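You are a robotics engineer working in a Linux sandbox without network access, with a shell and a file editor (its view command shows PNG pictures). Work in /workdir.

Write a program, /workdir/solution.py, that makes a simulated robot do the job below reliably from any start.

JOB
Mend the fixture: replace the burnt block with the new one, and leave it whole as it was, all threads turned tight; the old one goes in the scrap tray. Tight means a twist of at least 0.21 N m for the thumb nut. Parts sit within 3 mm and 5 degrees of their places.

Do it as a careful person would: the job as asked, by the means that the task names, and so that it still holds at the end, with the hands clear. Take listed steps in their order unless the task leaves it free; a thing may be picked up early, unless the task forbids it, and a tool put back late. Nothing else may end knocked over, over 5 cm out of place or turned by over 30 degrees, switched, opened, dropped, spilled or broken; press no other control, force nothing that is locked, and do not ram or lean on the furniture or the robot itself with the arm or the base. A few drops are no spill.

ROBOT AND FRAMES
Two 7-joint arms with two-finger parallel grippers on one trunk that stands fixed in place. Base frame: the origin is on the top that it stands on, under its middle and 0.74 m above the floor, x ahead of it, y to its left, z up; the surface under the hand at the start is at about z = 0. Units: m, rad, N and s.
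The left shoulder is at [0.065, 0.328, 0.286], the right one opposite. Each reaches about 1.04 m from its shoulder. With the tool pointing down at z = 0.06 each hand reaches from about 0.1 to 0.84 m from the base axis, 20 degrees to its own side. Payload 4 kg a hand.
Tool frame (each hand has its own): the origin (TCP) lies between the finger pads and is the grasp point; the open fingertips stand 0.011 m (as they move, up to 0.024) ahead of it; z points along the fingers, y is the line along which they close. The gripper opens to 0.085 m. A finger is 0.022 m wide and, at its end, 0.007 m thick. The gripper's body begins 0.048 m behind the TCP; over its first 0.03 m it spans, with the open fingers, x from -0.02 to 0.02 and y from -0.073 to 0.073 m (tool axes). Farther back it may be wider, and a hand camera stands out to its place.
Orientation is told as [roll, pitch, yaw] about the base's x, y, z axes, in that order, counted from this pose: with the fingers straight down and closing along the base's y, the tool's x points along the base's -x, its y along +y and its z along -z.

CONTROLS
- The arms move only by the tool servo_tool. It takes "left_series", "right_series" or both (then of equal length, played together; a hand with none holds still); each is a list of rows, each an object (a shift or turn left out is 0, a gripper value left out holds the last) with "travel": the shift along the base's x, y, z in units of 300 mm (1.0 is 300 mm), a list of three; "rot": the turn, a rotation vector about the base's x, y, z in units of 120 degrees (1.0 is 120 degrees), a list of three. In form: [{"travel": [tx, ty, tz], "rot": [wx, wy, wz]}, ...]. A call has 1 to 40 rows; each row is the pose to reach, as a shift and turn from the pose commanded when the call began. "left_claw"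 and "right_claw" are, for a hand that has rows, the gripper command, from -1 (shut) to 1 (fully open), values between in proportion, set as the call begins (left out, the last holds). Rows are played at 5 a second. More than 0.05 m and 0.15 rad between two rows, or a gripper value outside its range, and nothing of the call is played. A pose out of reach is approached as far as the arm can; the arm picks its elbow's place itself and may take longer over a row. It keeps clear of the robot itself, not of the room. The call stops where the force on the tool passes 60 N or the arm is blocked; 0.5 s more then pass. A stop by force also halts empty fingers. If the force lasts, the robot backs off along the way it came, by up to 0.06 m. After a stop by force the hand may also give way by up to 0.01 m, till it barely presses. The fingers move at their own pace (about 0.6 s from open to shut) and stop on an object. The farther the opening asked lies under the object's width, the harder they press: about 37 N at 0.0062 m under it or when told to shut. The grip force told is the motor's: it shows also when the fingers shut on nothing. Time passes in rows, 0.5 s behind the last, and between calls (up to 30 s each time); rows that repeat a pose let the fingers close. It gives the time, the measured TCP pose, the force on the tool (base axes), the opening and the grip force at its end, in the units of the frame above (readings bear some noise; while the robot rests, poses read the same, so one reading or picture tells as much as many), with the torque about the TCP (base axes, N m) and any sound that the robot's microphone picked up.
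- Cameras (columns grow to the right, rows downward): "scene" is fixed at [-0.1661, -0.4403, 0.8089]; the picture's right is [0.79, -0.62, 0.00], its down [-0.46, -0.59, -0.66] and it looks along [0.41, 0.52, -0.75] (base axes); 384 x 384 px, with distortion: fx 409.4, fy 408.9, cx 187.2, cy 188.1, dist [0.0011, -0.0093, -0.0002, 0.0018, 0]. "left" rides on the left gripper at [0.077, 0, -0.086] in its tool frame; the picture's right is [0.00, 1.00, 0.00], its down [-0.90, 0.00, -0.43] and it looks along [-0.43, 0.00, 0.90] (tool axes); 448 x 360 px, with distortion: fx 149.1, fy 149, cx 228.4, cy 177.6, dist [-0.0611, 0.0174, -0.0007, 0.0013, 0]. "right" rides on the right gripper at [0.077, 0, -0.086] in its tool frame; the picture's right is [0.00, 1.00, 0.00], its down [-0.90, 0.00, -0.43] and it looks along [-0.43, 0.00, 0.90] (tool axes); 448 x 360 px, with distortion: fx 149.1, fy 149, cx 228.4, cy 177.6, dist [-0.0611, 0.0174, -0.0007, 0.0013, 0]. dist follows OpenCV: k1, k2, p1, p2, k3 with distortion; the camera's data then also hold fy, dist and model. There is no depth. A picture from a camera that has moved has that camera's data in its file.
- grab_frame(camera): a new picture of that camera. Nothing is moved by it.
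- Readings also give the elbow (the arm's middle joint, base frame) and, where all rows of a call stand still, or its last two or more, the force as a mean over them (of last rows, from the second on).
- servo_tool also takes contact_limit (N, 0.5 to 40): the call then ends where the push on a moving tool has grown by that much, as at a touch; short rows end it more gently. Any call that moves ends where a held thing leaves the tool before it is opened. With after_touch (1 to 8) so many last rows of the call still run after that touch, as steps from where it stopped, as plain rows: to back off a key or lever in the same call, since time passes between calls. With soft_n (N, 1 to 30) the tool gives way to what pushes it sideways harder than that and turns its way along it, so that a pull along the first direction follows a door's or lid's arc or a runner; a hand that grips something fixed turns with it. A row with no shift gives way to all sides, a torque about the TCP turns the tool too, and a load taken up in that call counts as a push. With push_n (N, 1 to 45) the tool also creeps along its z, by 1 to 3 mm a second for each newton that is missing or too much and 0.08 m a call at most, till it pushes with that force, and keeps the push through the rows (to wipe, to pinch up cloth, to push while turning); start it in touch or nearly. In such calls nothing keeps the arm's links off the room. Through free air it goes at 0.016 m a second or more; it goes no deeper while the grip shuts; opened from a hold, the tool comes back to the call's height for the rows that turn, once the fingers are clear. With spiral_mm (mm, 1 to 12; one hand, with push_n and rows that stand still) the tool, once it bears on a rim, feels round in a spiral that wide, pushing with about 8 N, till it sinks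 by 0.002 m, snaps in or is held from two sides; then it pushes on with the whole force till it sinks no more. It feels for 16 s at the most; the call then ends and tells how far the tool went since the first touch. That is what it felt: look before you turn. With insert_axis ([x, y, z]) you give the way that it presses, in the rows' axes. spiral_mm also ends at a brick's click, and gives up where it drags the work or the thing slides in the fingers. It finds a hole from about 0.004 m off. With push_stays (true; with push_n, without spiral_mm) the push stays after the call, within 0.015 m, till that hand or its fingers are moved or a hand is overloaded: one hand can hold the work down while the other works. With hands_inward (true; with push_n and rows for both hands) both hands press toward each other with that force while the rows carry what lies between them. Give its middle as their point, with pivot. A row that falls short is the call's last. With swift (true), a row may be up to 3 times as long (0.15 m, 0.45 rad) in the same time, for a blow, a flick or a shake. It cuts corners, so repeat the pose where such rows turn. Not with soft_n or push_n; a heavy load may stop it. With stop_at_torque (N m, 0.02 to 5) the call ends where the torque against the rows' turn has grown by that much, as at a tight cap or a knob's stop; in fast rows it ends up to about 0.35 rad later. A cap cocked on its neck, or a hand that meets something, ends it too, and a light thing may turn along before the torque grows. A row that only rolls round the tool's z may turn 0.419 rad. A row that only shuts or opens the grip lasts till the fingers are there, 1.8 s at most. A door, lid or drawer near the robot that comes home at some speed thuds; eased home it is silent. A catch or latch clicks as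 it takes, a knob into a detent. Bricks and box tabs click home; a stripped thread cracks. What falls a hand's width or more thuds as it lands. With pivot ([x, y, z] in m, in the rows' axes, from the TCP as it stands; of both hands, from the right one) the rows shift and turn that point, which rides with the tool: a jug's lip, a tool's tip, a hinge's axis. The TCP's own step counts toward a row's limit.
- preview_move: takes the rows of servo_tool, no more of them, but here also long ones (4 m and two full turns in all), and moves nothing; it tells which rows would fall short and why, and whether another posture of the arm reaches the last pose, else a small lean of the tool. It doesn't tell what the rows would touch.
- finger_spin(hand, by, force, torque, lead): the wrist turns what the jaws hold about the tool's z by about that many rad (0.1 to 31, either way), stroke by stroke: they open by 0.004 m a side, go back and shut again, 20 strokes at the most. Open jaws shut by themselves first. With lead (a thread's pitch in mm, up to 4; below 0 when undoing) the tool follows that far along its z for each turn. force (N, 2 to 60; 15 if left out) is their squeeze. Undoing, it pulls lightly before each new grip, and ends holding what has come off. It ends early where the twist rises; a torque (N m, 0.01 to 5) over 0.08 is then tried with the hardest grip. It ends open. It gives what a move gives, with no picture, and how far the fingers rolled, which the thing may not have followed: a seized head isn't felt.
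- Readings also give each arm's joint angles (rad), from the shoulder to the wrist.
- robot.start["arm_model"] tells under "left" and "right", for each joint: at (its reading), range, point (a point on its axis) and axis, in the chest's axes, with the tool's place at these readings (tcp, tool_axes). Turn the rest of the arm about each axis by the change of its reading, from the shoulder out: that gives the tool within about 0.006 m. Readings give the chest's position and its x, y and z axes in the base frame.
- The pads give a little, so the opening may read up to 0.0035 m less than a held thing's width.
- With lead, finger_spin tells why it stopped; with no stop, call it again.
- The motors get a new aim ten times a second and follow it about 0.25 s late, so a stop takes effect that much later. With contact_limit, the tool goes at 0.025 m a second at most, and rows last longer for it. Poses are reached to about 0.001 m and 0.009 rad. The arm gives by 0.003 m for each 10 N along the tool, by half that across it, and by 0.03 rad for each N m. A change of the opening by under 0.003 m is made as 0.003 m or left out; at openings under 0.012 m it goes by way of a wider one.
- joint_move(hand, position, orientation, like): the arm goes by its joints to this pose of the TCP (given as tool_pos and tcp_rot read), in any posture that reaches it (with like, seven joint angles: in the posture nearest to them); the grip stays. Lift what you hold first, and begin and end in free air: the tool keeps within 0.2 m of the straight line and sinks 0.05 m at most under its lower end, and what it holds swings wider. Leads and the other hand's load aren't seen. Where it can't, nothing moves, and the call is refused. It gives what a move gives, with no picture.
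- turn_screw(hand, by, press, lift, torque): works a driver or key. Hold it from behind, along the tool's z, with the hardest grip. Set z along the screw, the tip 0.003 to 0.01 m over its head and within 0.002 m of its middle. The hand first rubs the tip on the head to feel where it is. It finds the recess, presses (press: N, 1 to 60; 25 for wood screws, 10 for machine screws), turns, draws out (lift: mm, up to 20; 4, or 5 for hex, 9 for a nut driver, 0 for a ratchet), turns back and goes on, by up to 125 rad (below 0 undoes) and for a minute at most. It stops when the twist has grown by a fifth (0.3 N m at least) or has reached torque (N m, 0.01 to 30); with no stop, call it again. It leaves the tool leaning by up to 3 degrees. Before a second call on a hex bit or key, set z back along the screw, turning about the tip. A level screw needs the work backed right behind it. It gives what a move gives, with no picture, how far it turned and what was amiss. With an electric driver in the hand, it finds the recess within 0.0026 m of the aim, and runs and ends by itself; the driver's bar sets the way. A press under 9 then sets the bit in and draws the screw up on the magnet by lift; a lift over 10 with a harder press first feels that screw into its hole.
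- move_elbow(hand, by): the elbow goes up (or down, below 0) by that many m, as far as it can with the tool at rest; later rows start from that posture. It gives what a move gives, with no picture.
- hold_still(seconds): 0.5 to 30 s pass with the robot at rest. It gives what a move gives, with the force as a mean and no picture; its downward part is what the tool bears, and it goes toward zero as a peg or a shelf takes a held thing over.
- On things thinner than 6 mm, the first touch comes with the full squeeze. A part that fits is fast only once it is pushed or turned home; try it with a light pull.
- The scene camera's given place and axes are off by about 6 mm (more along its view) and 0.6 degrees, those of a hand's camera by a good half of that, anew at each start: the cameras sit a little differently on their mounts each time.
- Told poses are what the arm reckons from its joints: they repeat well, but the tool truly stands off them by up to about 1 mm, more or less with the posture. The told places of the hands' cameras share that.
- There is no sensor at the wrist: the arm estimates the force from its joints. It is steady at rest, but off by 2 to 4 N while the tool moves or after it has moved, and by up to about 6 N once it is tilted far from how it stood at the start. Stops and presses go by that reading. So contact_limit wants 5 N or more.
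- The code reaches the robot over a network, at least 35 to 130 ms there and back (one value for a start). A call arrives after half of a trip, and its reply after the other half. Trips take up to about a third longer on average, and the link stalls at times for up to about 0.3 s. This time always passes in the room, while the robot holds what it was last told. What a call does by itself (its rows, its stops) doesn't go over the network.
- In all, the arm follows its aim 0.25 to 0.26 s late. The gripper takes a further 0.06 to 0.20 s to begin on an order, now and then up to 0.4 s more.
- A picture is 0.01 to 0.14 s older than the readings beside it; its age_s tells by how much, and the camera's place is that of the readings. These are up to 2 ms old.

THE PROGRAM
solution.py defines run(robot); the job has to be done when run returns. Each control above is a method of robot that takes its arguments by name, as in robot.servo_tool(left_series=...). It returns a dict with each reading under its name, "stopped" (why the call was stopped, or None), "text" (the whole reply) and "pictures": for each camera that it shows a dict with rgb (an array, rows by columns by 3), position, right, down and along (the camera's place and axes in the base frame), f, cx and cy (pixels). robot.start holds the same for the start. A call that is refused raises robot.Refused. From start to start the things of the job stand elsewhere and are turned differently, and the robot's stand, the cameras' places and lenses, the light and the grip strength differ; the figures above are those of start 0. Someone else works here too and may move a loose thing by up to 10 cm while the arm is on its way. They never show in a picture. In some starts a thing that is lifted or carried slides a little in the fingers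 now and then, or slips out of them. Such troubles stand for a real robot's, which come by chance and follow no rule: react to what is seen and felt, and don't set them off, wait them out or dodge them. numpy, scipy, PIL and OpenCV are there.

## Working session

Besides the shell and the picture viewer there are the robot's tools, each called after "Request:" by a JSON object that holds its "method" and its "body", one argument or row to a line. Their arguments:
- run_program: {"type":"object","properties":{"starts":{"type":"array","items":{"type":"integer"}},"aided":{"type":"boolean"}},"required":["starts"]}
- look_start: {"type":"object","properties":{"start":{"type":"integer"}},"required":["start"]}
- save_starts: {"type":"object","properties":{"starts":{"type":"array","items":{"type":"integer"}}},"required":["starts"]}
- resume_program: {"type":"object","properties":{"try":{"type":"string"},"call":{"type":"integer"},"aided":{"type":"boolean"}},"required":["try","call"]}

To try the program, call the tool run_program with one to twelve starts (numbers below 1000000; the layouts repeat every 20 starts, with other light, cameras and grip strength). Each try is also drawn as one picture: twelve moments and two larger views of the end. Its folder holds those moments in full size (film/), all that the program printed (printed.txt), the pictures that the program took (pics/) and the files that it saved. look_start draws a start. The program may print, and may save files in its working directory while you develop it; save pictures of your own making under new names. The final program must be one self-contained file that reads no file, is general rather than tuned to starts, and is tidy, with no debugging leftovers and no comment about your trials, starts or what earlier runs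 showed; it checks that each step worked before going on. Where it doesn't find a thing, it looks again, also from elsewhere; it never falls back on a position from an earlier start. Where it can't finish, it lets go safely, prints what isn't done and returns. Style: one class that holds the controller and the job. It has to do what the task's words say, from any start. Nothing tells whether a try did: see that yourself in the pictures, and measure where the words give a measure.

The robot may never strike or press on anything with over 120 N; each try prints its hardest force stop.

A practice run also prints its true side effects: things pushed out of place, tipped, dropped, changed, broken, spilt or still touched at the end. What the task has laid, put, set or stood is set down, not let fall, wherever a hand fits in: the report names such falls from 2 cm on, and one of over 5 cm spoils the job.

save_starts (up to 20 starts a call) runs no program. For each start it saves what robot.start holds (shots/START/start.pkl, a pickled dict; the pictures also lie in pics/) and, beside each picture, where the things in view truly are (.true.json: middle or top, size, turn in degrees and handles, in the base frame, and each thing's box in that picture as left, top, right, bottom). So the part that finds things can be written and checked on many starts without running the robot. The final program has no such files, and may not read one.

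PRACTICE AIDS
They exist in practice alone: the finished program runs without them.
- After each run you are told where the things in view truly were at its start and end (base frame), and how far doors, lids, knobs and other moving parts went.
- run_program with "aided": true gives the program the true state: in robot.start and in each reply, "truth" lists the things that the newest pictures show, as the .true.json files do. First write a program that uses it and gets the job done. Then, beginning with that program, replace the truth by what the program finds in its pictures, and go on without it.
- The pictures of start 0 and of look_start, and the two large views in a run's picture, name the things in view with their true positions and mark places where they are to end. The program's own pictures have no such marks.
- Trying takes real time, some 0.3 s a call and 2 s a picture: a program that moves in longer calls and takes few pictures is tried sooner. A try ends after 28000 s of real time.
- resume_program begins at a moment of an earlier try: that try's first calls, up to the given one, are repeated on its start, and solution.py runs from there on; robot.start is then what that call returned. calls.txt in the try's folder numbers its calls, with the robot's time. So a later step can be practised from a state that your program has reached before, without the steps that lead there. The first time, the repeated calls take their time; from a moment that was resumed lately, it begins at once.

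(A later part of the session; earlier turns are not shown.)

Request:
{"method": "run_program", "body": {
  "starts": [42,45,50,43,46,47,49,52,55,56,58,59],
  "aided": true
}}

```text
start 42: the program ran to its end; ended at 1057 s after 565 calls; force stops 0; side effects: none; picture: runs/031_start42/film.png
truly, at the start (base frame, m): new block middle [0.071, 0.093, 0.013], turned 64.0 degrees; nest plate middle [0.205, 0.13, 0.033], turned -90.0 degrees; bridge bar middle [0.205, 0.13, 0.065], turned -90.0 degrees; white sleeve middle [0.205, 0.07, 0.051], turned -90.0 degrees; thumb nut middle [0.205, 0.19, 0.083], turned -90.0 degrees; thumb nut middle [0.205, 0.07, 0.083], turned -90.0 degrees; scrap tray top [0.137, -0.08, 0.004], turned -98.0 degrees; fixture leaflet middle [0.471, 0.171, 0.133], turned -78.0 degrees; scrap tray middle [0.137, -0.08, 0.014], turned -98.0 degrees
truly, at the end (base frame, m): new block middle [0.205, 0.13, 0.025], turned 90.0 degrees; nest plate middle [0.205, 0.131, 0.033], turned -90.0 degrees; bridge bar middle [0.205, 0.13, 0.065], turned -90.0 degrees; white sleeve middle [0.205, 0.19, 0.051], turned -50.0 degrees; white sleeve middle [0.206, 0.07, 0.051], turned -103.0 degrees; thumb nut middle [0.205, 0.19, 0.083], turned 86.0 degrees; thumb nut middle [0.205, 0.07, 0.083], turned -6.0 degrees; burnt block middle [0.137, -0.08, 0.017], turned -106.0 degrees; scrap tray top [0.137, -0.08, 0.004], turned -98.0 degrees; scrap tray middle [0.137, -0.08, 0.014], turned -98.0 degrees

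start 45: the program ran to its end; ended at 1271 s after 746 calls; force stops 0; side effects: none; picture: runs/031_start45/film.png
truly, at the start (base frame, m): new block middle [0.236, 0.169, 0.013], turned 52.0 degrees; nest plate middle [0.155, 0.13, 0.033], turned -90.0 degrees; bridge bar middle [0.155, 0.13, 0.065], turned -90.0 degrees; white sleeve middle [0.155, 0.19, 0.051], turned -90.0 degrees; white sleeve middle [0.155, 0.07, 0.051], turned -90.0 degrees; thumb nut middle [0.155, 0.19, 0.083], turned -90.0 degrees; thumb nut middle [0.155, 0.07, 0.083], turned -90.0 degrees; scrap tray top [0.189, -0.132, 0.004], turned -176.0 degrees; fixture leaflet middle [0.423, 0.082, 0.133], turned -81.0 degrees; scrap tray middle [0.189, -0.132, 0.014], turned -176.0 degrees
truly, at the end (base frame, m): new block middle [0.155, 0.13, 0.025], turned 90.0 degrees; nest plate middle [0.155, 0.131, 0.033], turned 90.0 degrees; bridge bar middle [0.156, 0.13, 0.065], turned -90.0 degrees; white sleeve middle [0.155, 0.071, 0.051], turned -100.0 degrees; thumb nut middle [0.155, 0.19, 0.083], turned 140.0 degrees; thumb nut middle [0.155, 0.07, 0.083], turned 32.0 degrees; burnt block middle [0.209, -0.128, 0.017], turned -126.0 degrees; scrap tray top [0.189, -0.132, 0.004], turned -176.0 degrees; scrap tray middle [0.189, -0.132, 0.014], turned -176.0 degrees; fixture leaflet middle [0.423, 0.082, 0.133], turned -81.0 degrees

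start 50: the program ran to its end; ended at 1078 s after 753 calls; force stops 0; side effects: burnt block was dropped, not set down; picture: runs/031_start50/film.png
truly, at the start (base frame, m): new block middle [0.08, 0.118, 0.013], turned 18.0 degrees; nest plate middle [0.205, 0.23, 0.033], turned -90.0 degrees; bridge bar middle [0.205, 0.23, 0.065], turned -90.0 degrees; white sleeve middle [0.205, 0.29, 0.051], turned -90.0 degrees; white sleeve middle [0.205, 0.17, 0.051], turned -90.0 degrees; thumb nut middle [0.205, 0.29, 0.083], turned -90.0 degrees; thumb nut middle [0.205, 0.17, 0.083], turned -90.0 degrees; scrap tray top [0.232, -0.053, 0.004], turned 173.0 degrees; fixture leaflet middle [0.489, 0.291, 0.133], turned -91.0 degrees; scrap tray middle [0.232, -0.053, 0.014], turned 173.0 degrees
truly, at the end (base frame, m): new block middle [0.08, 0.118, 0.013], turned 18.0 degrees; nest plate middle [0.409, -0.169, 0.005], turned -135.0 degrees; bridge bar middle [0.33, -0.14, 0.011], turned -135.0 degrees; white sleeve middle [0.151, 0.091, 0.015], turned -90.0 degrees; white sleeve middle [0.291, 0.031, 0.015], turned -79.0 degrees; thumb nut middle [0.2, 0.06, 0.008], turned 115.0 degrees; thumb nut middle [0.272, 0.076, 0.008], turned 159.0 degrees; burnt block middle [0.21, -0.03, 0.016], turned 73.0 degrees; scrap tray top [0.232, -0.054, 0.004], turned 173.0 degrees; short divider middle [0.099, -0.5, 0.032], turned -90.0 degrees; long divider middle [0.136, -0.5, 0.032], turned -90.0 degrees; long divider middle [0.174, -0.5, 0.032], turned -90.0 degrees; long divider middle [0.211, -0.5, 0.032], turned -90.0 degrees; divider holder middle [0.155, -0.5, 0.011], turned -90.0 degrees
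Stopped: the scrap tray is not to be seen. Not done: put the burnt block in the tray; fit a new block; fit a nest plate; fit a sleeve; fit a sleeve; fit a bridge bar; fit a thumb nut; fit a thumb nut; check the finished job

start 43: the program ran to its end; ended at 1366 s after 752 calls; force stops 0; side effects: none; picture: runs/031_start43/film.png
truly, at the start (base frame, m): new block middle [0.056, 0.165, 0.013], turned 140.0 degrees; nest plate middle [0.205, 0.13, 0.033], turned -90.0 degrees; bridge bar middle [0.205, 0.13, 0.065], turned -90.0 degrees; white sleeve middle [0.205, 0.19, 0.051], turned -90.0 degrees; white sleeve middle [0.205, 0.07, 0.051], turned -90.0 degrees; thumb nut middle [0.205, 0.19, 0.083], turned -90.0 degrees; thumb nut middle [0.205, 0.07, 0.083], turned -90.0 degrees; burnt block middle [0.205, 0.13, 0.025], turned -90.0 degrees; scrap tray top [0.154, -0.057, 0.004], turned -25.0 degrees; fixture leaflet middle [0.473, 0.202, 0.133], turned -75.0 degrees
truly, at the end (base frame, m): new block middle [0.205, 0.13, 0.025], turned -90.0 degrees; nest plate middle [0.206, 0.13, 0.033], turned -90.0 degrees; bridge bar middle [0.205, 0.131, 0.065], turned -90.0 degrees; white sleeve middle [0.205, 0.19, 0.051], turned -91.0 degrees; white sleeve middle [0.205, 0.07, 0.051], turned -103.0 degrees; thumb nut middle [0.205, 0.19, 0.083], turned 137.0 degrees; thumb nut middle [0.205, 0.07, 0.083], turned -13.0 degrees; burnt block middle [0.131, -0.041, 0.017], turned -94.0 degrees; scrap tray top [0.132, -0.044, 0.004], turned -20.0 degrees; scrap tray middle [0.132, -0.044, 0.014], turned -20.0 degrees

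start 46: the program ran to its end; ended at 1269 s after 785 calls; force stops 0; side effects: none; picture: runs/031_start46/film.png
truly, at the start (base frame, m): new block middle [0.073, 0.092, 0.013], turned -102.0 degrees; nest plate middle [0.205, 0.13, 0.033], turned -90.0 degrees; bridge bar middle [0.205, 0.13, 0.065], turned -90.0 degrees; white sleeve middle [0.205, 0.19, 0.051], turned -90.0 degrees; white sleeve middle [0.205, 0.07, 0.051], turned -90.0 degrees; thumb nut middle [0.205, 0.19, 0.083], turned -90.0 degrees; thumb nut middle [0.205, 0.07, 0.083], turned -90.0 degrees; burnt block middle [0.205, 0.13, 0.025], turned -90.0 degrees; scrap tray top [0.145, -0.2, 0.004], turned -93.0 degrees; fixture leaflet middle [0.463, 0.147, 0.133], turned -84.0 degrees; scrap tray middle [0.145, -0.2, 0.014], turned -93.0 degrees
truly, at the end (base frame, m): new block middle [0.205, 0.13, 0.025], turned 90.0 degrees; nest plate middle [0.206, 0.131, 0.033], turned -90.0 degrees; bridge bar middle [0.205, 0.13, 0.065], turned -90.0 degrees; thumb nut middle [0.271, -0.02, 0.008], turned 52.0 degrees; thumb nut middle [0.199, -0.04, 0.014], turned 61.0 degrees; burnt block middle [0.146, -0.201, 0.017], turned -117.0 degrees; scrap tray top [0.145, -0.2, 0.004], turned -93.0 degrees; scrap tray middle [0.145, -0.2, 0.014], turned -93.0 degrees; fixture leaflet middle [0.463, 0.147, 0.133], turned -84.0 degrees
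Stopped: the thumb nut could not be brought to its place. Not done: fit a thumb nut; fit a thumb nut; check the finished job

start 47: the program ran to its end; ended at 1514 s after 890 calls; force stops 0; side effects: none; picture: runs/031_start47/film.png
truly, at the start (base frame, m): new block middle [0.111, 0.202, 0.013], turned -62.0 degrees; nest plate middle [0.205, 0.13, 0.033], turned -90.0 degrees; bridge bar middle [0.205, 0.13, 0.065], turned -90.0 degrees; thumb nut middle [0.205, 0.19, 0.083], turned -90.0 degrees; thumb nut middle [0.205, 0.07, 0.083], turned -90.0 degrees; scrap tray top [0.145, -0.2, 0.004], turned -93.0 degrees; fixture leaflet middle [0.439, 0.176, 0.133], turned -82.0 degrees
truly, at the end (base frame, m): new block middle [0.205, 0.13, 0.025], turned 90.0 degrees; nest plate middle [0.204, 0.129, 0.033], turned -90.0 degrees; bridge bar middle [0.206, 0.13, 0.065], turned -90.0 degrees; white sleeve middle [0.205, 0.07, 0.051], turned -43.0 degrees; thumb nut middle [0.205, 0.07, 0.083], turned 25.0 degrees; thumb nut middle [0.206, -0.044, 0.014], turned -125.0 degrees; burnt block middle [0.15, -0.192, 0.017], turned -118.0 degrees; scrap tray top [0.145, -0.2, 0.004], turned -93.0 degrees; scrap tray middle [0.145, -0.2, 0.014], turned -93.0 degrees; fixture leaflet middle [0.439, 0.176, 0.133], turned -82.0 degrees
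Stopped: the thumb nut could not be brought to its place. Not done: fit a thumb nut; check the finished job

start 49: the program ran to its end; ended at 1176 s after 639 calls; force stops 0; side effects: none; picture: runs/031_start49/film.png
truly, at the start (base frame, m): new block middle [0.073, 0.101, 0.013], turned -60.0 degrees; nest plate middle [0.205, 0.13, 0.033], turned -90.0 degrees; bridge bar middle [0.205, 0.13, 0.065], turned -90.0 degrees; white sleeve middle [0.205, 0.19, 0.051], turned -90.0 degrees; white sleeve middle [0.205, 0.07, 0.051], turned -90.0 degrees; thumb nut middle [0.205, 0.19, 0.083], turned -90.0 degrees; thumb nut middle [0.205, 0.07, 0.083], turned -90.0 degrees; scrap tray top [0.26, -0.077, 0.004], turned 121.0 degrees; fixture leaflet middle [0.477, 0.247, 0.133], turned -77.0 degrees; scrap tray middle [0.26, -0.077, 0.014], turned 121.0 degrees
truly, at the end (base frame, m): new block middle [0.205, 0.13, 0.025], turned -90.0 degrees; nest plate middle [0.205, 0.13, 0.033], turned -91.0 degrees; bridge bar middle [0.205, 0.129, 0.065], turned -90.0 degrees; white sleeve middle [0.205, 0.19, 0.051], turned -1.0 degrees; white sleeve middle [0.205, 0.071, 0.051], turned -93.0 degrees; thumb nut middle [0.205, 0.19, 0.083], turned -92.0 degrees; thumb nut middle [0.205, 0.07, 0.083], turned 49.0 degrees; burnt block middle [0.261, -0.076, 0.017], turned -119.0 degrees; scrap tray top [0.26, -0.077, 0.004], turned 121.0 degrees; scrap tray middle [0.26, -0.077, 0.014], turned 121.0 degrees

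start 52: the program ran to its end; ended at 1489 s after 842 calls; force stops 1, the hardest at 60 N; side effects: none; picture: runs/031_start52/film.png
truly, at the start (base frame, m): new block middle [0.141, -0.022, 0.013], turned -131.0 degrees; nest plate middle [0.105, 0.13, 0.033], turned -90.0 degrees; bridge bar middle [0.105, 0.13, 0.065], turned -90.0 degrees; white sleeve middle [0.105, 0.19, 0.051], turned -90.0 degrees; white sleeve middle [0.105, 0.07, 0.051], turned -90.0 degrees; thumb nut middle [0.105, 0.19, 0.083], turned -90.0 degrees; thumb nut middle [0.105, 0.07, 0.083], turned -90.0 degrees; fixture leaflet middle [0.338, 0.143, 0.133], turned -86.0 degrees
truly, at the end (base frame, m): new block middle [0.105, 0.13, 0.025], turned -90.0 degrees; nest plate middle [0.105, 0.131, 0.033], turned -90.0 degrees; bridge bar middle [0.105, 0.13, 0.065], turned 90.0 degrees; white sleeve middle [0.105, 0.07, 0.051], turned -16.0 degrees; thumb nut middle [0.105, 0.19, 0.083], turned -43.0 degrees; thumb nut middle [0.105, 0.07, 0.083], turned 31.0 degrees; burnt block middle [0.046, -0.205, 0.017], turned -86.0 degrees; scrap tray top [0.045, -0.2, 0.004], turned -93.0 degrees; scrap tray middle [0.045, -0.2, 0.014], turned -93.0 degrees

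start 55: the program ran to its end; ended at 936 s after 586 calls; force stops 0; side effects: none; picture: runs/031_start55/film.png
truly, at the start (base frame, m): new block middle [0.305, 0.113, 0.013], turned 67.0 degrees; nest plate middle [0.205, 0.08, 0.033], turned -90.0 degrees; bridge bar middle [0.205, 0.08, 0.065], turned -90.0 degrees; white sleeve middle [0.205, 0.14, 0.051], turned -90.0 degrees; white sleeve middle [0.205, 0.02, 0.051], turned -90.0 degrees; thumb nut middle [0.205, 0.14, 0.083], turned -90.0 degrees; thumb nut middle [0.205, 0.02, 0.083], turned -90.0 degrees; burnt block middle [0.205, 0.08, 0.025], turned -90.0 degrees; scrap tray top [0.243, -0.159, 0.004], turned -26.0 degrees; fixture leaflet middle [0.474, 0.168, 0.133], turned -82.0 degrees; scrap tray middle [0.243, -0.159, 0.014], turned -26.0 degrees
truly, at the end (base frame, m): new block middle [0.281, 0.23, 0.013], turned 90.0 degrees; nest plate middle [0.205, 0.08, 0.033], turned -90.0 degrees; bridge bar middle [0.355, 0.179, 0.011], turned -87.0 degrees; white sleeve middle [0.204, 0.14, 0.051], turned -90.0 degrees; white sleeve middle [0.205, 0.02, 0.051], turned -89.0 degrees; thumb nut middle [0.35, -0.232, 0.008], turned -158.0 degrees; thumb nut middle [0.28, -0.07, 0.008], turned 46.0 degrees; burnt block middle [0.205, 0.08, 0.025], turned -90.0 degrees; scrap tray top [0.243, -0.159, 0.004], turned -26.0 degrees; fixture leaflet middle [0.479, 0.169, 0.133], turned -83.0 degrees
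Stopped: the bridge bar could not be brought to its place. Not done: take off a bridge bar; take off a sleeve; take off a sleeve; take off a nest plate; put the burnt block in the tray; fit a new block; fit a nest plate; fit a sleeve; fit a sleeve; fit a bridge bar; fit a thumb nut; fit a thumb nut; check the finished job

start 56: the program ran to its end; ended at 1145 s after 642 calls; force stops 0; side effects: none; picture: runs/031_start56/film.png
truly, at the start (base frame, m): new block middle [0.268, -0.123, 0.013], turned -134.0 degrees; nest plate middle [0.205, 0.13, 0.033], turned -90.0 degrees; bridge bar middle [0.205, 0.13, 0.065], turned -90.0 degrees; white sleeve middle [0.205, 0.19, 0.051], turned -90.0 degrees; white sleeve middle [0.205, 0.07, 0.051], turned -90.0 degrees; thumb nut middle [0.205, 0.19, 0.083], turned -90.0 degrees; thumb nut middle [0.205, 0.07, 0.083], turned -90.0 degrees; burnt block middle [0.205, 0.13, 0.025], turned -90.0 degrees; scrap tray top [0.145, -0.2, 0.004], turned -93.0 degrees; fixture leaflet middle [0.47, 0.225, 0.133], turned -78.0 degrees; scrap tray middle [0.145, -0.2, 0.014], turned -93.0 degrees
truly, at the end (base frame, m): new block middle [0.205, 0.13, 0.025], turned -90.0 degrees; nest plate middle [0.205, 0.13, 0.033], turned -90.0 degrees; bridge bar middle [0.205, 0.131, 0.065], turned -90.0 degrees; white sleeve middle [0.205, 0.19, 0.051], turned -107.0 degrees; white sleeve middle [0.206, 0.07, 0.051], turned -93.0 degrees; thumb nut middle [0.205, 0.19, 0.083], turned 25.0 degrees; thumb nut middle [0.205, 0.07, 0.083], turned -31.0 degrees; burnt block middle [0.147, -0.204, 0.017], turned -117.0 degrees; scrap tray top [0.145, -0.2, 0.004], turned -93.0 degrees; scrap tray middle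 [0.145, -0.2, 0.014], turned -93.0 degrees

start 58: the program ran to its end; ended at 772 s after 503 calls; force stops 0; side effects: none; picture: runs/031_start58/film.png
truly, at the start (base frame, m): new block middle [0.239, 0.074, 0.013], turned -136.0 degrees; nest plate middle [0.205, 0.23, 0.033], turned -90.0 degrees; bridge bar middle [0.205, 0.23, 0.065], turned -90.0 degrees; white sleeve middle [0.205, 0.29, 0.051], turned -90.0 degrees; white sleeve middle [0.205, 0.17, 0.051], turned -90.0 degrees; thumb nut middle [0.205, 0.29, 0.083], turned -90.0 degrees; thumb nut middle [0.205, 0.17, 0.083], turned -90.0 degrees; scrap tray top [0.145, -0.1, 0.004], turned -93.0 degrees; fixture leaflet middle [0.441, 0.221, 0.133], turned -86.0 degrees; scrap tray middle [0.145, -0.1, 0.014], turned -93.0 degrees
truly, at the end (base frame, m): new block middle [0.205, 0.23, 0.025], turned -90.0 degrees; nest plate middle [0.206, 0.23, 0.033], turned -90.0 degrees; bridge bar middle [0.3, -0.099, 0.011], turned -90.0 degrees; white sleeve middle [0.19, 0.011, 0.015], turned -89.0 degrees; white sleeve middle [0.132, -0.016, 0.009], turned -121.0 degrees; thumb nut middle [0.16, 0.07, 0.008], turned 115.0 degrees; thumb nut middle [0.249, 0.0, 0.008], turned -156.0 degrees; burnt block middle [0.146, -0.078, 0.017], turned -108.0 degrees; scrap tray top [0.145, -0.1, 0.004], turned -93.0 degrees; scrap tray middle [0.145, -0.1, 0.014], turned -93.0 degrees; fixture leaflet middle [0.441, 0.221, 0.133], turned -86.0 degrees
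Stopped: the sleeve could not be brought to its place. Not done: fit a sleeve; fit a sleeve; fit a bridge bar; fit a thumb nut; fit a thumb nut; check the finished job

start 59: the program ran to its end; ended at 1312 s after 751 calls; force stops 0; side effects: none; picture: runs/031_start59/film.png
truly, at the start (base frame, m): new block middle [0.125, 0.227, 0.013], turned -84.0 degrees; nest plate middle [0.205, 0.13, 0.033], turned -90.0 degrees; bridge bar middle [0.205, 0.13, 0.065], turned -90.0 degrees; white sleeve middle [0.205, 0.19, 0.051], turned -90.0 degrees; white sleeve middle [0.205, 0.07, 0.051], turned -90.0 degrees; thumb nut middle [0.205, 0.19, 0.083], turned -90.0 degrees; thumb nut middle [0.205, 0.07, 0.083], turned -90.0 degrees; scrap tray top [0.207, -0.156, 0.004], turned 125.0 degrees; fixture leaflet middle [0.461, 0.255, 0.133], turned -77.0 degrees; scrap tray middle [0.207, -0.156, 0.014], turned 125.0 degrees
truly, at the end (base frame, m): new block middle [0.205, 0.13, 0.025], turned 90.0 degrees; nest plate middle [0.206, 0.13, 0.033], turned -90.0 degrees; bridge bar middle [0.205, 0.13, 0.065], turned 90.0 degrees; white sleeve middle [0.206, 0.19, 0.051], turned -97.0 degrees; white sleeve middle [0.205, 0.07, 0.051], turned 124.0 degrees; thumb nut middle [0.205, 0.19, 0.083], turned 123.0 degrees; thumb nut middle [0.205, 0.07, 0.083], turned 9.0 degrees; burnt block middle [0.211, -0.151, 0.017], turned 50.0 degrees; scrap tray top [0.207, -0.156, 0.004], turned 125.0 degrees; scrap tray middle [0.207, -0.156, 0.014], turned 125.0 degrees
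```

```bash
cd /workdir; python dev/sum.py 031 2>&1 | tail -40; diff dev/mend_030.py src/mend.py | wc -l; ls
```

```text
== 031_start45  | 1271.1  END real 1690
   43.7 FIXTURE [155.5 129.5] 90.02 cam [-6.4 -0.3 -0.4] [-0.23 -0.05 -0.24] E [0.5 -0.5 0.0] yaw 0.0 tilt 0/0
   mounts block:0 plate:0 sleeve:2 sleeve:1 bar:0 bar:1 nut:0 nut:0 | spins 4.974T 0.367T 5.393T 3.159T | picks 23 overviews 3
   odd: 353.7 SLIP bridge bar; 405.1 SLIP sleeve at; 420.1 sleeve 0.95 [0.1 -1.0 0.0] yaw 0.0 tilt 0/0; 496.5 nest plate 0.84 [0.1 0.0 0.0] yaw -0.2 tilt 17/16; 606.5 pick; 614.1 new block 0.65 [-0.3 -1.0 -0.5] yaw 0.5 tilt 0/0; 664.1 pick; 671.3 nest plate 0.83 [-0.7 -0.7 0.1] yaw 0.6 tilt 0/0; 685.2 pick; 691.8 nest plate 0.89 [-0.5 -0.1 -0.1] yaw 0.4 tilt 0/0; 827.6 heard: thud']; 828.8 SLIP bridge bar; 831.2 sits_true; 841.1 bridge bar 0.83 [0.6 -0.2 0.1] yaw -0.1 tilt 0/0
== 031_start46 Stopped: the thumb nut could not be brought to its place. Not done: fit a thumb nut; fit a thumb nut; check th | 1268.6  END real 1694
   44.8 FIXTURE [204.6 130.2] 89.95 cam [-1.3 -1.3 -2.0] [0.01 -0.15 0.56] E [-0.4 0.2 0.0] yaw -0.1 tilt 0/0
   mounts block:3 block:0 plate:1 sleeve:1 sleeve:1 bar:0 | spins  | picks 31 overviews 7
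   odd: 346.7 heard: thud']; 347.7 SLIP bridge bar; 360.1 bridge bar 0.69 [0.8 0.4 0.0] yaw 0.5 tilt 11/166; 410.0 bridge bar 0.67 [-0.7 -0.1 0.1] yaw 0.6 tilt 0/180; 459.8 bridge bar 0.71 [-0.4 0.2 0.1] yaw -0.3 tilt 0/0; 599.2 SLIP new block; 616.6 new block 0.58 [-4.5 -2.2 0.0] yaw -0.3 tilt 90/90; 660.7 new block 0.53 [-0.7 0.2 3.4] yaw -0.2 tilt 0/0; 710.2 sink; 905.6 thumb nut 0.54 [-1.0 -3.3 2.4] yaw 0.0 tilt 83/90; 905.6 examine; 922.1 thumb nut 0.51 [-2.3 -0.7 1.1] yaw -0.0 tilt 90/90; 922.1 examine; 938.5 thumb nut 0.59 [-1.7 -1.3 1.2] yaw -0.0 tilt 90/90; 948.4 grasp; 948.4 pick; 957.2 thumb nut 0.62 [-1.9 -1.0 1.2] yaw 0.0 tilt 90/90; 966.2 grasp; 966.2 pick; 975.2 thumb nut 0.59 [-1.8 -1.6 1.2] yaw -0.0 tilt 90/90; 984.8 grasp; 984.8 pick; 993.9 thumb nut 0.63 [-1.8 -1.3 1.1] yaw -0.0 tilt 90/90; 1004.0 grasp; 1004.0 pick; 1014.1 thumb nut 0.63 [-1.4 -0.8 1.1] yaw -0.0 tilt 88/90; 1
== 031_start47 Stopped: the thumb nut could not be brought to its place. Not done: fit a thumb nut; check the finished job | 1514.4  END real 1962
   45.4 FIXTURE [205.6 129.9] 90.06 cam [4.6 0.3 -3.2] [-0.21 -0.21 0.47] E [0.6 -0.1 0.0] yaw 0.1 tilt 0/0
   mounts block:0 plate:1 sleeve:0 sleeve:1 bar:0 bar:1 nut:0 nut:3 nut:0 | spins 4.974T 0.349T | picks 35 overviews 7
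   odd: 322.7 SLIP thumb nut; 341.8 thumb nut 0.73 [0.9 0.2 -0.0] yaw 0.0 tilt 0/0; 625.4 grasp; 625.4 pick; 634.9 sleeve 0.74 [0.2 -0.3 1.1] yaw 0.0 tilt 90/90; 761.7 SLIP bridge bar; 764.3 sits_true; 775.9 bridge bar 0.78 [0.9 -1.4 3.3] yaw 0.2 tilt 10/6; 862.0 heard: thud']; 863.0 SLIP thumb nut; 865.6 sits_true; 876.3 thumb nut 0.75 [0.4 -0.0 3.4] yaw 0.0 tilt 0/0; 926.4 sink; 935.5 thumb nut 0.72 [-0.1 -0.3 -0.1] yaw -0.0 tilt 0/0; 1104.5 thumb nut 0.51 [0.3 0.3 1.2] yaw 0.0 tilt 90/90; 1104.5 examine; 1121.6 thumb nut 0.49 [-0.6 0.2 1.2] yaw 0.0 tilt 90/90; 1121.6 examine; 1138.3 thumb nut 0.47 [0.4 0.5 1.2] yaw 0.0 tilt 90/90; 1138.3 examine; 1155.6 thumb nut 0.45 [0.2 -2.6 5.1] yaw -0.0 tilt 90/90; 1155.6 examine; 1174.8 thumb nut 0.50 [0.3 -0.2 1.1] yaw 0.0 tilt 90/90; 1183.1 grasp; 1183.1 pick; 1209.8 thumb nut 0.46 [0.0 -0.9 1.2] yaw -0.0 tilt 90/90; 1209.8 examine; 1221.2 grasp; 1221
== 031_start49  | 1176.1  END real 1561
   45.4 FIXTURE [205.0 130.0] 90.11 cam [-1.5 -3.5 3.9] [-0.14 -0.13 -0.37] E [-0.0 -0.0 0.0] yaw 0.1 tilt 0/0
   mounts block:0 plate:0 plate:0 sleeve:2 sleeve:0 sleeve:1 bar:0 nut:0 nut:0 nut:0 | spins 4.992T 0.942T 5.428T 0.035T | picks 20 overviews 3
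   odd: 418.2 heard: thud']; 419.2 SLIP nest plate; 437.8 nest plate 0.80 [0.0 -0.4 -0.5] yaw -0.4 tilt 13/12; 551.4 sits_true; 652.2 heard: thud']; 653.2 SLIP sleeve at; 656.0 sits_true; 666.1 sleeve 0.91 [0.3 -0.2 0.0] yaw -0.0 tilt 0/0; 950.0 SLIP thumb nut; 952.6 sits_true; 965.2 thumb nut 0.74 [-0.2 -0.1 -0.5] yaw -0.0 tilt 0/6; 985.4 pick; 996.2 thumb nut 0.70 [-0.2 -0.3 -0.4] yaw -0.0 tilt 0/5
== 031_start50 Stopped: the scrap tray is not to be seen. Not done: put the burnt block in the tray; fit a new block; fit a n | 1077.8  END real 1592
   45.5 FIXTURE [204.8 229.6] 90.16 cam [0.1 3.1 4.8] [-0.09 0.15 -0.04] E [-0.2 -0.4 0.0] yaw 0.2 tilt 0/0
   mounts  | spins  | picks 16 overviews 14
   odd: 409.9 SLIP sleeve at; 460.0 heard: thud']; 461.0 SLIP nest plate; 481.0 nest plate 0.81 [-0.4 -0.6 -1.6] yaw 0.3 tilt 0/1; 532.0 heard: thud']; 533.0 SLIP burnt block; 546.2 burnt block 0.70 [-2.0 -0.1 -0.7] yaw 0.7 tilt 12/143; 602.7 burnt block 0.82 [-1.9 2.1 2.4] yaw 0.5 tilt 36/143; 662.5 grasp; 662.5 pick; 672.7 burnt block 0.00 [5.8 -1.7 -106.0] yaw 3.3 tilt 90/140; 672.7 examine; 686.8 burnt block 0.00 [4.2 1.8 -106.0] yaw 81.2 tilt 90/139; 686.8 examine; 712.5 burnt block 0.00 [4.2 -56.8 -106.0] yaw 15.5 tilt 90/139; 712.5 examine; 729.0 burnt block 0.00 [-0.4 1.6 -106.0] yaw 88.4 tilt 90/139; 729.0 examine; 745.5 burnt block 0.00 [4.7 3.5 -106.0] yaw 22.9 tilt 90/139; 745.5 examine; 759.7 burnt block 0.00 [4.2 -3.7 -106.0] yaw 3.2 tilt 90/139; 759.7 examine; 776.0 burnt block 0.30 [-44.7 4.4 -156.8] yaw -34.7 tilt 88/138; 776.0 examine; 795.2 burnt block 0.01 [2.1 -13.8 -111.0] 
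== 031_start52  | 1489.3  END real 1875
   43.9 FIXTURE [104.9 130.1] 89.69 cam [3.2 0.0 0.9] [-0.46 -0.23 0.29] E [-0.1 0.1 0.0] yaw -0.3 tilt 0/0
   mounts block:0 block:0 plate:0 sleeve:0 sleeve:0 bar:0 bar:0 nut:0 nut:0 | spins 5.428T 0.785T 7.854? 0.942T 0.367T | picks 23 overviews 4
   odd: 408.9 heard: thud']; 409.9 SLIP bridge bar; 422.9 bridge bar 0.76 [-0.3 0.0 0.1] yaw -0.1 tilt 0/0; 594.5 heard: thud']; 595.5 SLIP new block; 596.6 sits_true; 636.4 pick; 644.9 nest plate 0.84 [0.2 0.3 0.2] yaw 0.1 tilt 0/0; 760.7 heard: thud']; 761.8 SLIP bridge bar; 764.3 sits_true; 777.1 bridge bar 0.27 [-237.6 19.8 16.4] yaw 89.1 tilt 75/167; 777.1 examine; 793.3 bridge bar 0.75 [0.0 0.0 -1.8] yaw -0.6 tilt 13/167; 804.9 HIT; 810.9 grasp; 810.9 pick; 821.4 bridge bar 0.82 [-0.9 0.2 -0.6] yaw -0.7 tilt 12/167; 839.6 grasp; 839.6 pick; 876.5 bridge bar 0.71 [-0.8 -0.7 -0.8] yaw -0.6 tilt 0/167; 936.9 the right forearm leant on something, up to 18 N']; 938.6 the right forearm leant on something, up to 22 N']; 939.9 the right forearm leant on something, up to 9 N']; 957.9 bridge bar 0.31 [84.9 -198.1 11.7] yaw 23.5 tilt 67/0; 957.9 examine; 982.3 bridge bar 0.91 [0.6 -0.2 0.1] yaw -0.6 
== 031_start55 Stopped: the bridge bar could not be brought to its place. Not done: take off a bridge bar; take off a sleeve; | 936.3  END real 1275
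   43.8 FIXTURE [205.1 80.7] 90.13 cam [-0.5 -2.9 -0.3] [0.09 0.05 0.03] E [0.1 0.7 0.0] yaw 0.1 tilt 0/0
   mounts  | spins  | picks 22 overviews 6
   odd: 193.2 SLIP thumb nut; 211.2 thumb nut 0.48 [8.5 2.6 15.4] yaw -0.0 tilt 72/90; 211.2 examine; 226.6 thumb nut 0.52 [0.6 -0.1 19.3] yaw 0.0 tilt 76/90; 226.6 examine; 244.3 thumb nut 0.00 [-17.5 55.0 -67.8] yaw -0.0 tilt 90/0; 244.3 examine; 253.0 thumb nut 0.21 [-68.6 46.6 56.4] yaw -0.0 tilt 86/90; 253.0 examine; 264.9 thumb nut 0.48 [-6.1 -3.6 1.2] yaw -0.0 tilt 90/90; 264.9 examine; 282.1 thumb nut 0.52 [7.4 2.3 14.9] yaw 0.0 tilt 78/90; 295.0 grasp; 295.0 pick; 303.9 thumb nut 0.58 [-1.5 -1.7 1.1] yaw 0.0 tilt 90/90; 348.6 thumb nut 0.79 [1.1 0.4 -0.5] yaw -0.0 tilt 0/0; 485.3 SLIP bridge bar; 505.6 bridge bar 0.75 [-0.5 0.8 0.1] yaw -0.1 tilt 0/180; 521.6 grasp; 521.6 pick; 531.9 bridge bar 0.76 [-0.4 0.6 0.1] yaw -0.2 tilt 0/180; 547.0 grasp; 547.0 pick; 582.3 bridge bar 0.75 [-0.2 0.5 0.1] yaw -0.0 tilt 0/180; 598.8 grasp; 598.8 pick; 608.8 bridge bar 0.78 [-0.4 0.7 0.1] yaw -0.1 
== 031_start56  | 1144.8  END real 1573
   44.7 FIXTURE [205.3 129.7] 89.95 cam [-5.1 3.0 2.0] [-0.13 0.12 0.14] E [0.3 -0.3 0.0] yaw -0.0 tilt 0/0
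   mounts block:0 plate:0 sleeve:0 sleeve:1 sleeve:0 sleeve:0 bar:0 nut:0 nut:0 nut:0 | spins 4.974T 0.559T 4.974T 0.384T | picks 21 overviews 3
   odd: 528.1 heard: thud']; 529.0 SLIP sleeve at; 531.5 sits_true; 541.2 sleeve 0.83 [-0.6 -0.3 1.1] yaw -0.0 tilt 87/90; 554.4 pick; 563.7 sleeve 0.72 [-0.0 -0.4 1.1] yaw -0.0 tilt 90/90; 654.1 SLIP sleeve at; 655.1 sits_true; 723.7 SLIP thumb nut; 724.7 sits_true; 736.1 thumb nut 0.77 [0.4 -0.3 -0.5] yaw 0.0 tilt 0/180
== 031_start58 Stopped: the sleeve could not be brought to its place. Not done: fit a sleeve; fit a sleeve; fit a bridge bar; | 771.7  END real 1127
   45.0 FIXTURE [205.5 229.9] 90.03 cam [-3.5 0.5 -5.6] [-0.41 -0.02 -0.22] E [0.5 -0.1 0.0] yaw 0.0 tilt 0/0
   mounts block:0 plate:0 sleeve:0 | spins  | picks 24 overviews 3
   odd: 333.6 heard: thud']; 334.6 SLIP thumb nut; 353.2 thumb nut 0.79 [0.7 0.3 -0.5] yaw 0.0 tilt 0/0; 520.1 new block 0.65 [-0.2 -0.1 -0.5] yaw 0.7 tilt 0/0; 600.8 heard: thud, thud']; 602.0 SLIP sleeve at; 604.8 sits_true; 615.3 sleeve 0.79 [0.4 0.5 1.1] yaw 0.0 tilt 90/90; 628.3 pick; 638.2 sleeve 0.79 [0.4 -0.4 1.1] yaw -0.0 tilt 90/90; 650.5 pick; 660.3 sleeve 0.84 [1.0 -0.4 1.7] yaw 0.0 tilt 83/90; 679.5 pick; 689.1 sleeve 0.78 [-0.1 0.3 1.1] yaw 0.0 tilt 90/90; 689.1 grasp; 689.1 pick; 699.0 sleeve 0.79 [0.2 -0.1 1.1] yaw 0.0 tilt 90/90; 699.0 grasp; 699.0 pick; 707.5 sleeve 0.69 [0.5 -0.1 1.1] yaw 0.0 tilt 90/90; 707.5 grasp; 707.5 pick; 716.2 sleeve 0.72 [0.9 -0.3 1.1] yaw 0.0 tilt 90/90; 716.2 grasp; 716.2 pick; 724.3 sleeve 0.77 [-1.6 1.3 1.5] yaw -0.0 tilt 74/90; 724.3 grasp; 724.3 pick; 732.7 sleeve 0.82 [1.4 -0.3 2.5] yaw 0.0 tilt 77/90; 732.7 grasp; 732.7 pick; 741.2 sleeve 0.77
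== 031_start59  | 1311.8  END real 1734
   44.0 FIXTURE [204.7 129.7] 89.9 cam [1.0 -0.8 -3.8] [0.11 -0.12 0.35] E [-0.3 -0.3 0.0] yaw -0.1 tilt 0/0
   mounts block:0 plate:0 plate:0 sleeve:0 sleeve:0 sleeve:0 bar:0 nut:0 nut:0 | spins 4.992T 0.663T 4.974T 0.192T | picks 25 overviews 4
   odd: 332.8 heard: thud']; 334.0 SLIP bridge bar; 335.5 spot_is_free; 352.5 bridge bar 0.92 [1.5 -0.2 3.5] yaw 0.2 tilt 12/15; 456.7 heard: thud']; 457.6 SLIP nest plate; 474.8 nest plate 0.82 [-0.4 0.0 -0.1] yaw 0.2 tilt 8/7; 524.2 SLIP burnt block; 534.7 burnt block 0.49 [-2.0 -0.3 5.0] yaw 0.2 tilt 7/143; 534.7 examine; 551.9 burnt block 0.75 [-2.3 -1.3 2.9] yaw 0.4 tilt 37/143; 750.9 nest plate 0.77 [-0.4 -0.5 -1.8] yaw 0.2 tilt 0/3; 798.5 heard: thud']; 808.4 sleeve 0.86 [-0.5 -0.6 1.1] yaw -0.0 tilt 90/90; 844.2 grasp; 844.2 pick; 852.1 sleeve 0.78 [-0.7 -0.1 1.1] yaw 0.0 tilt 90/90
127
dev
pics
runs
shots
solution.py
src
start0
```

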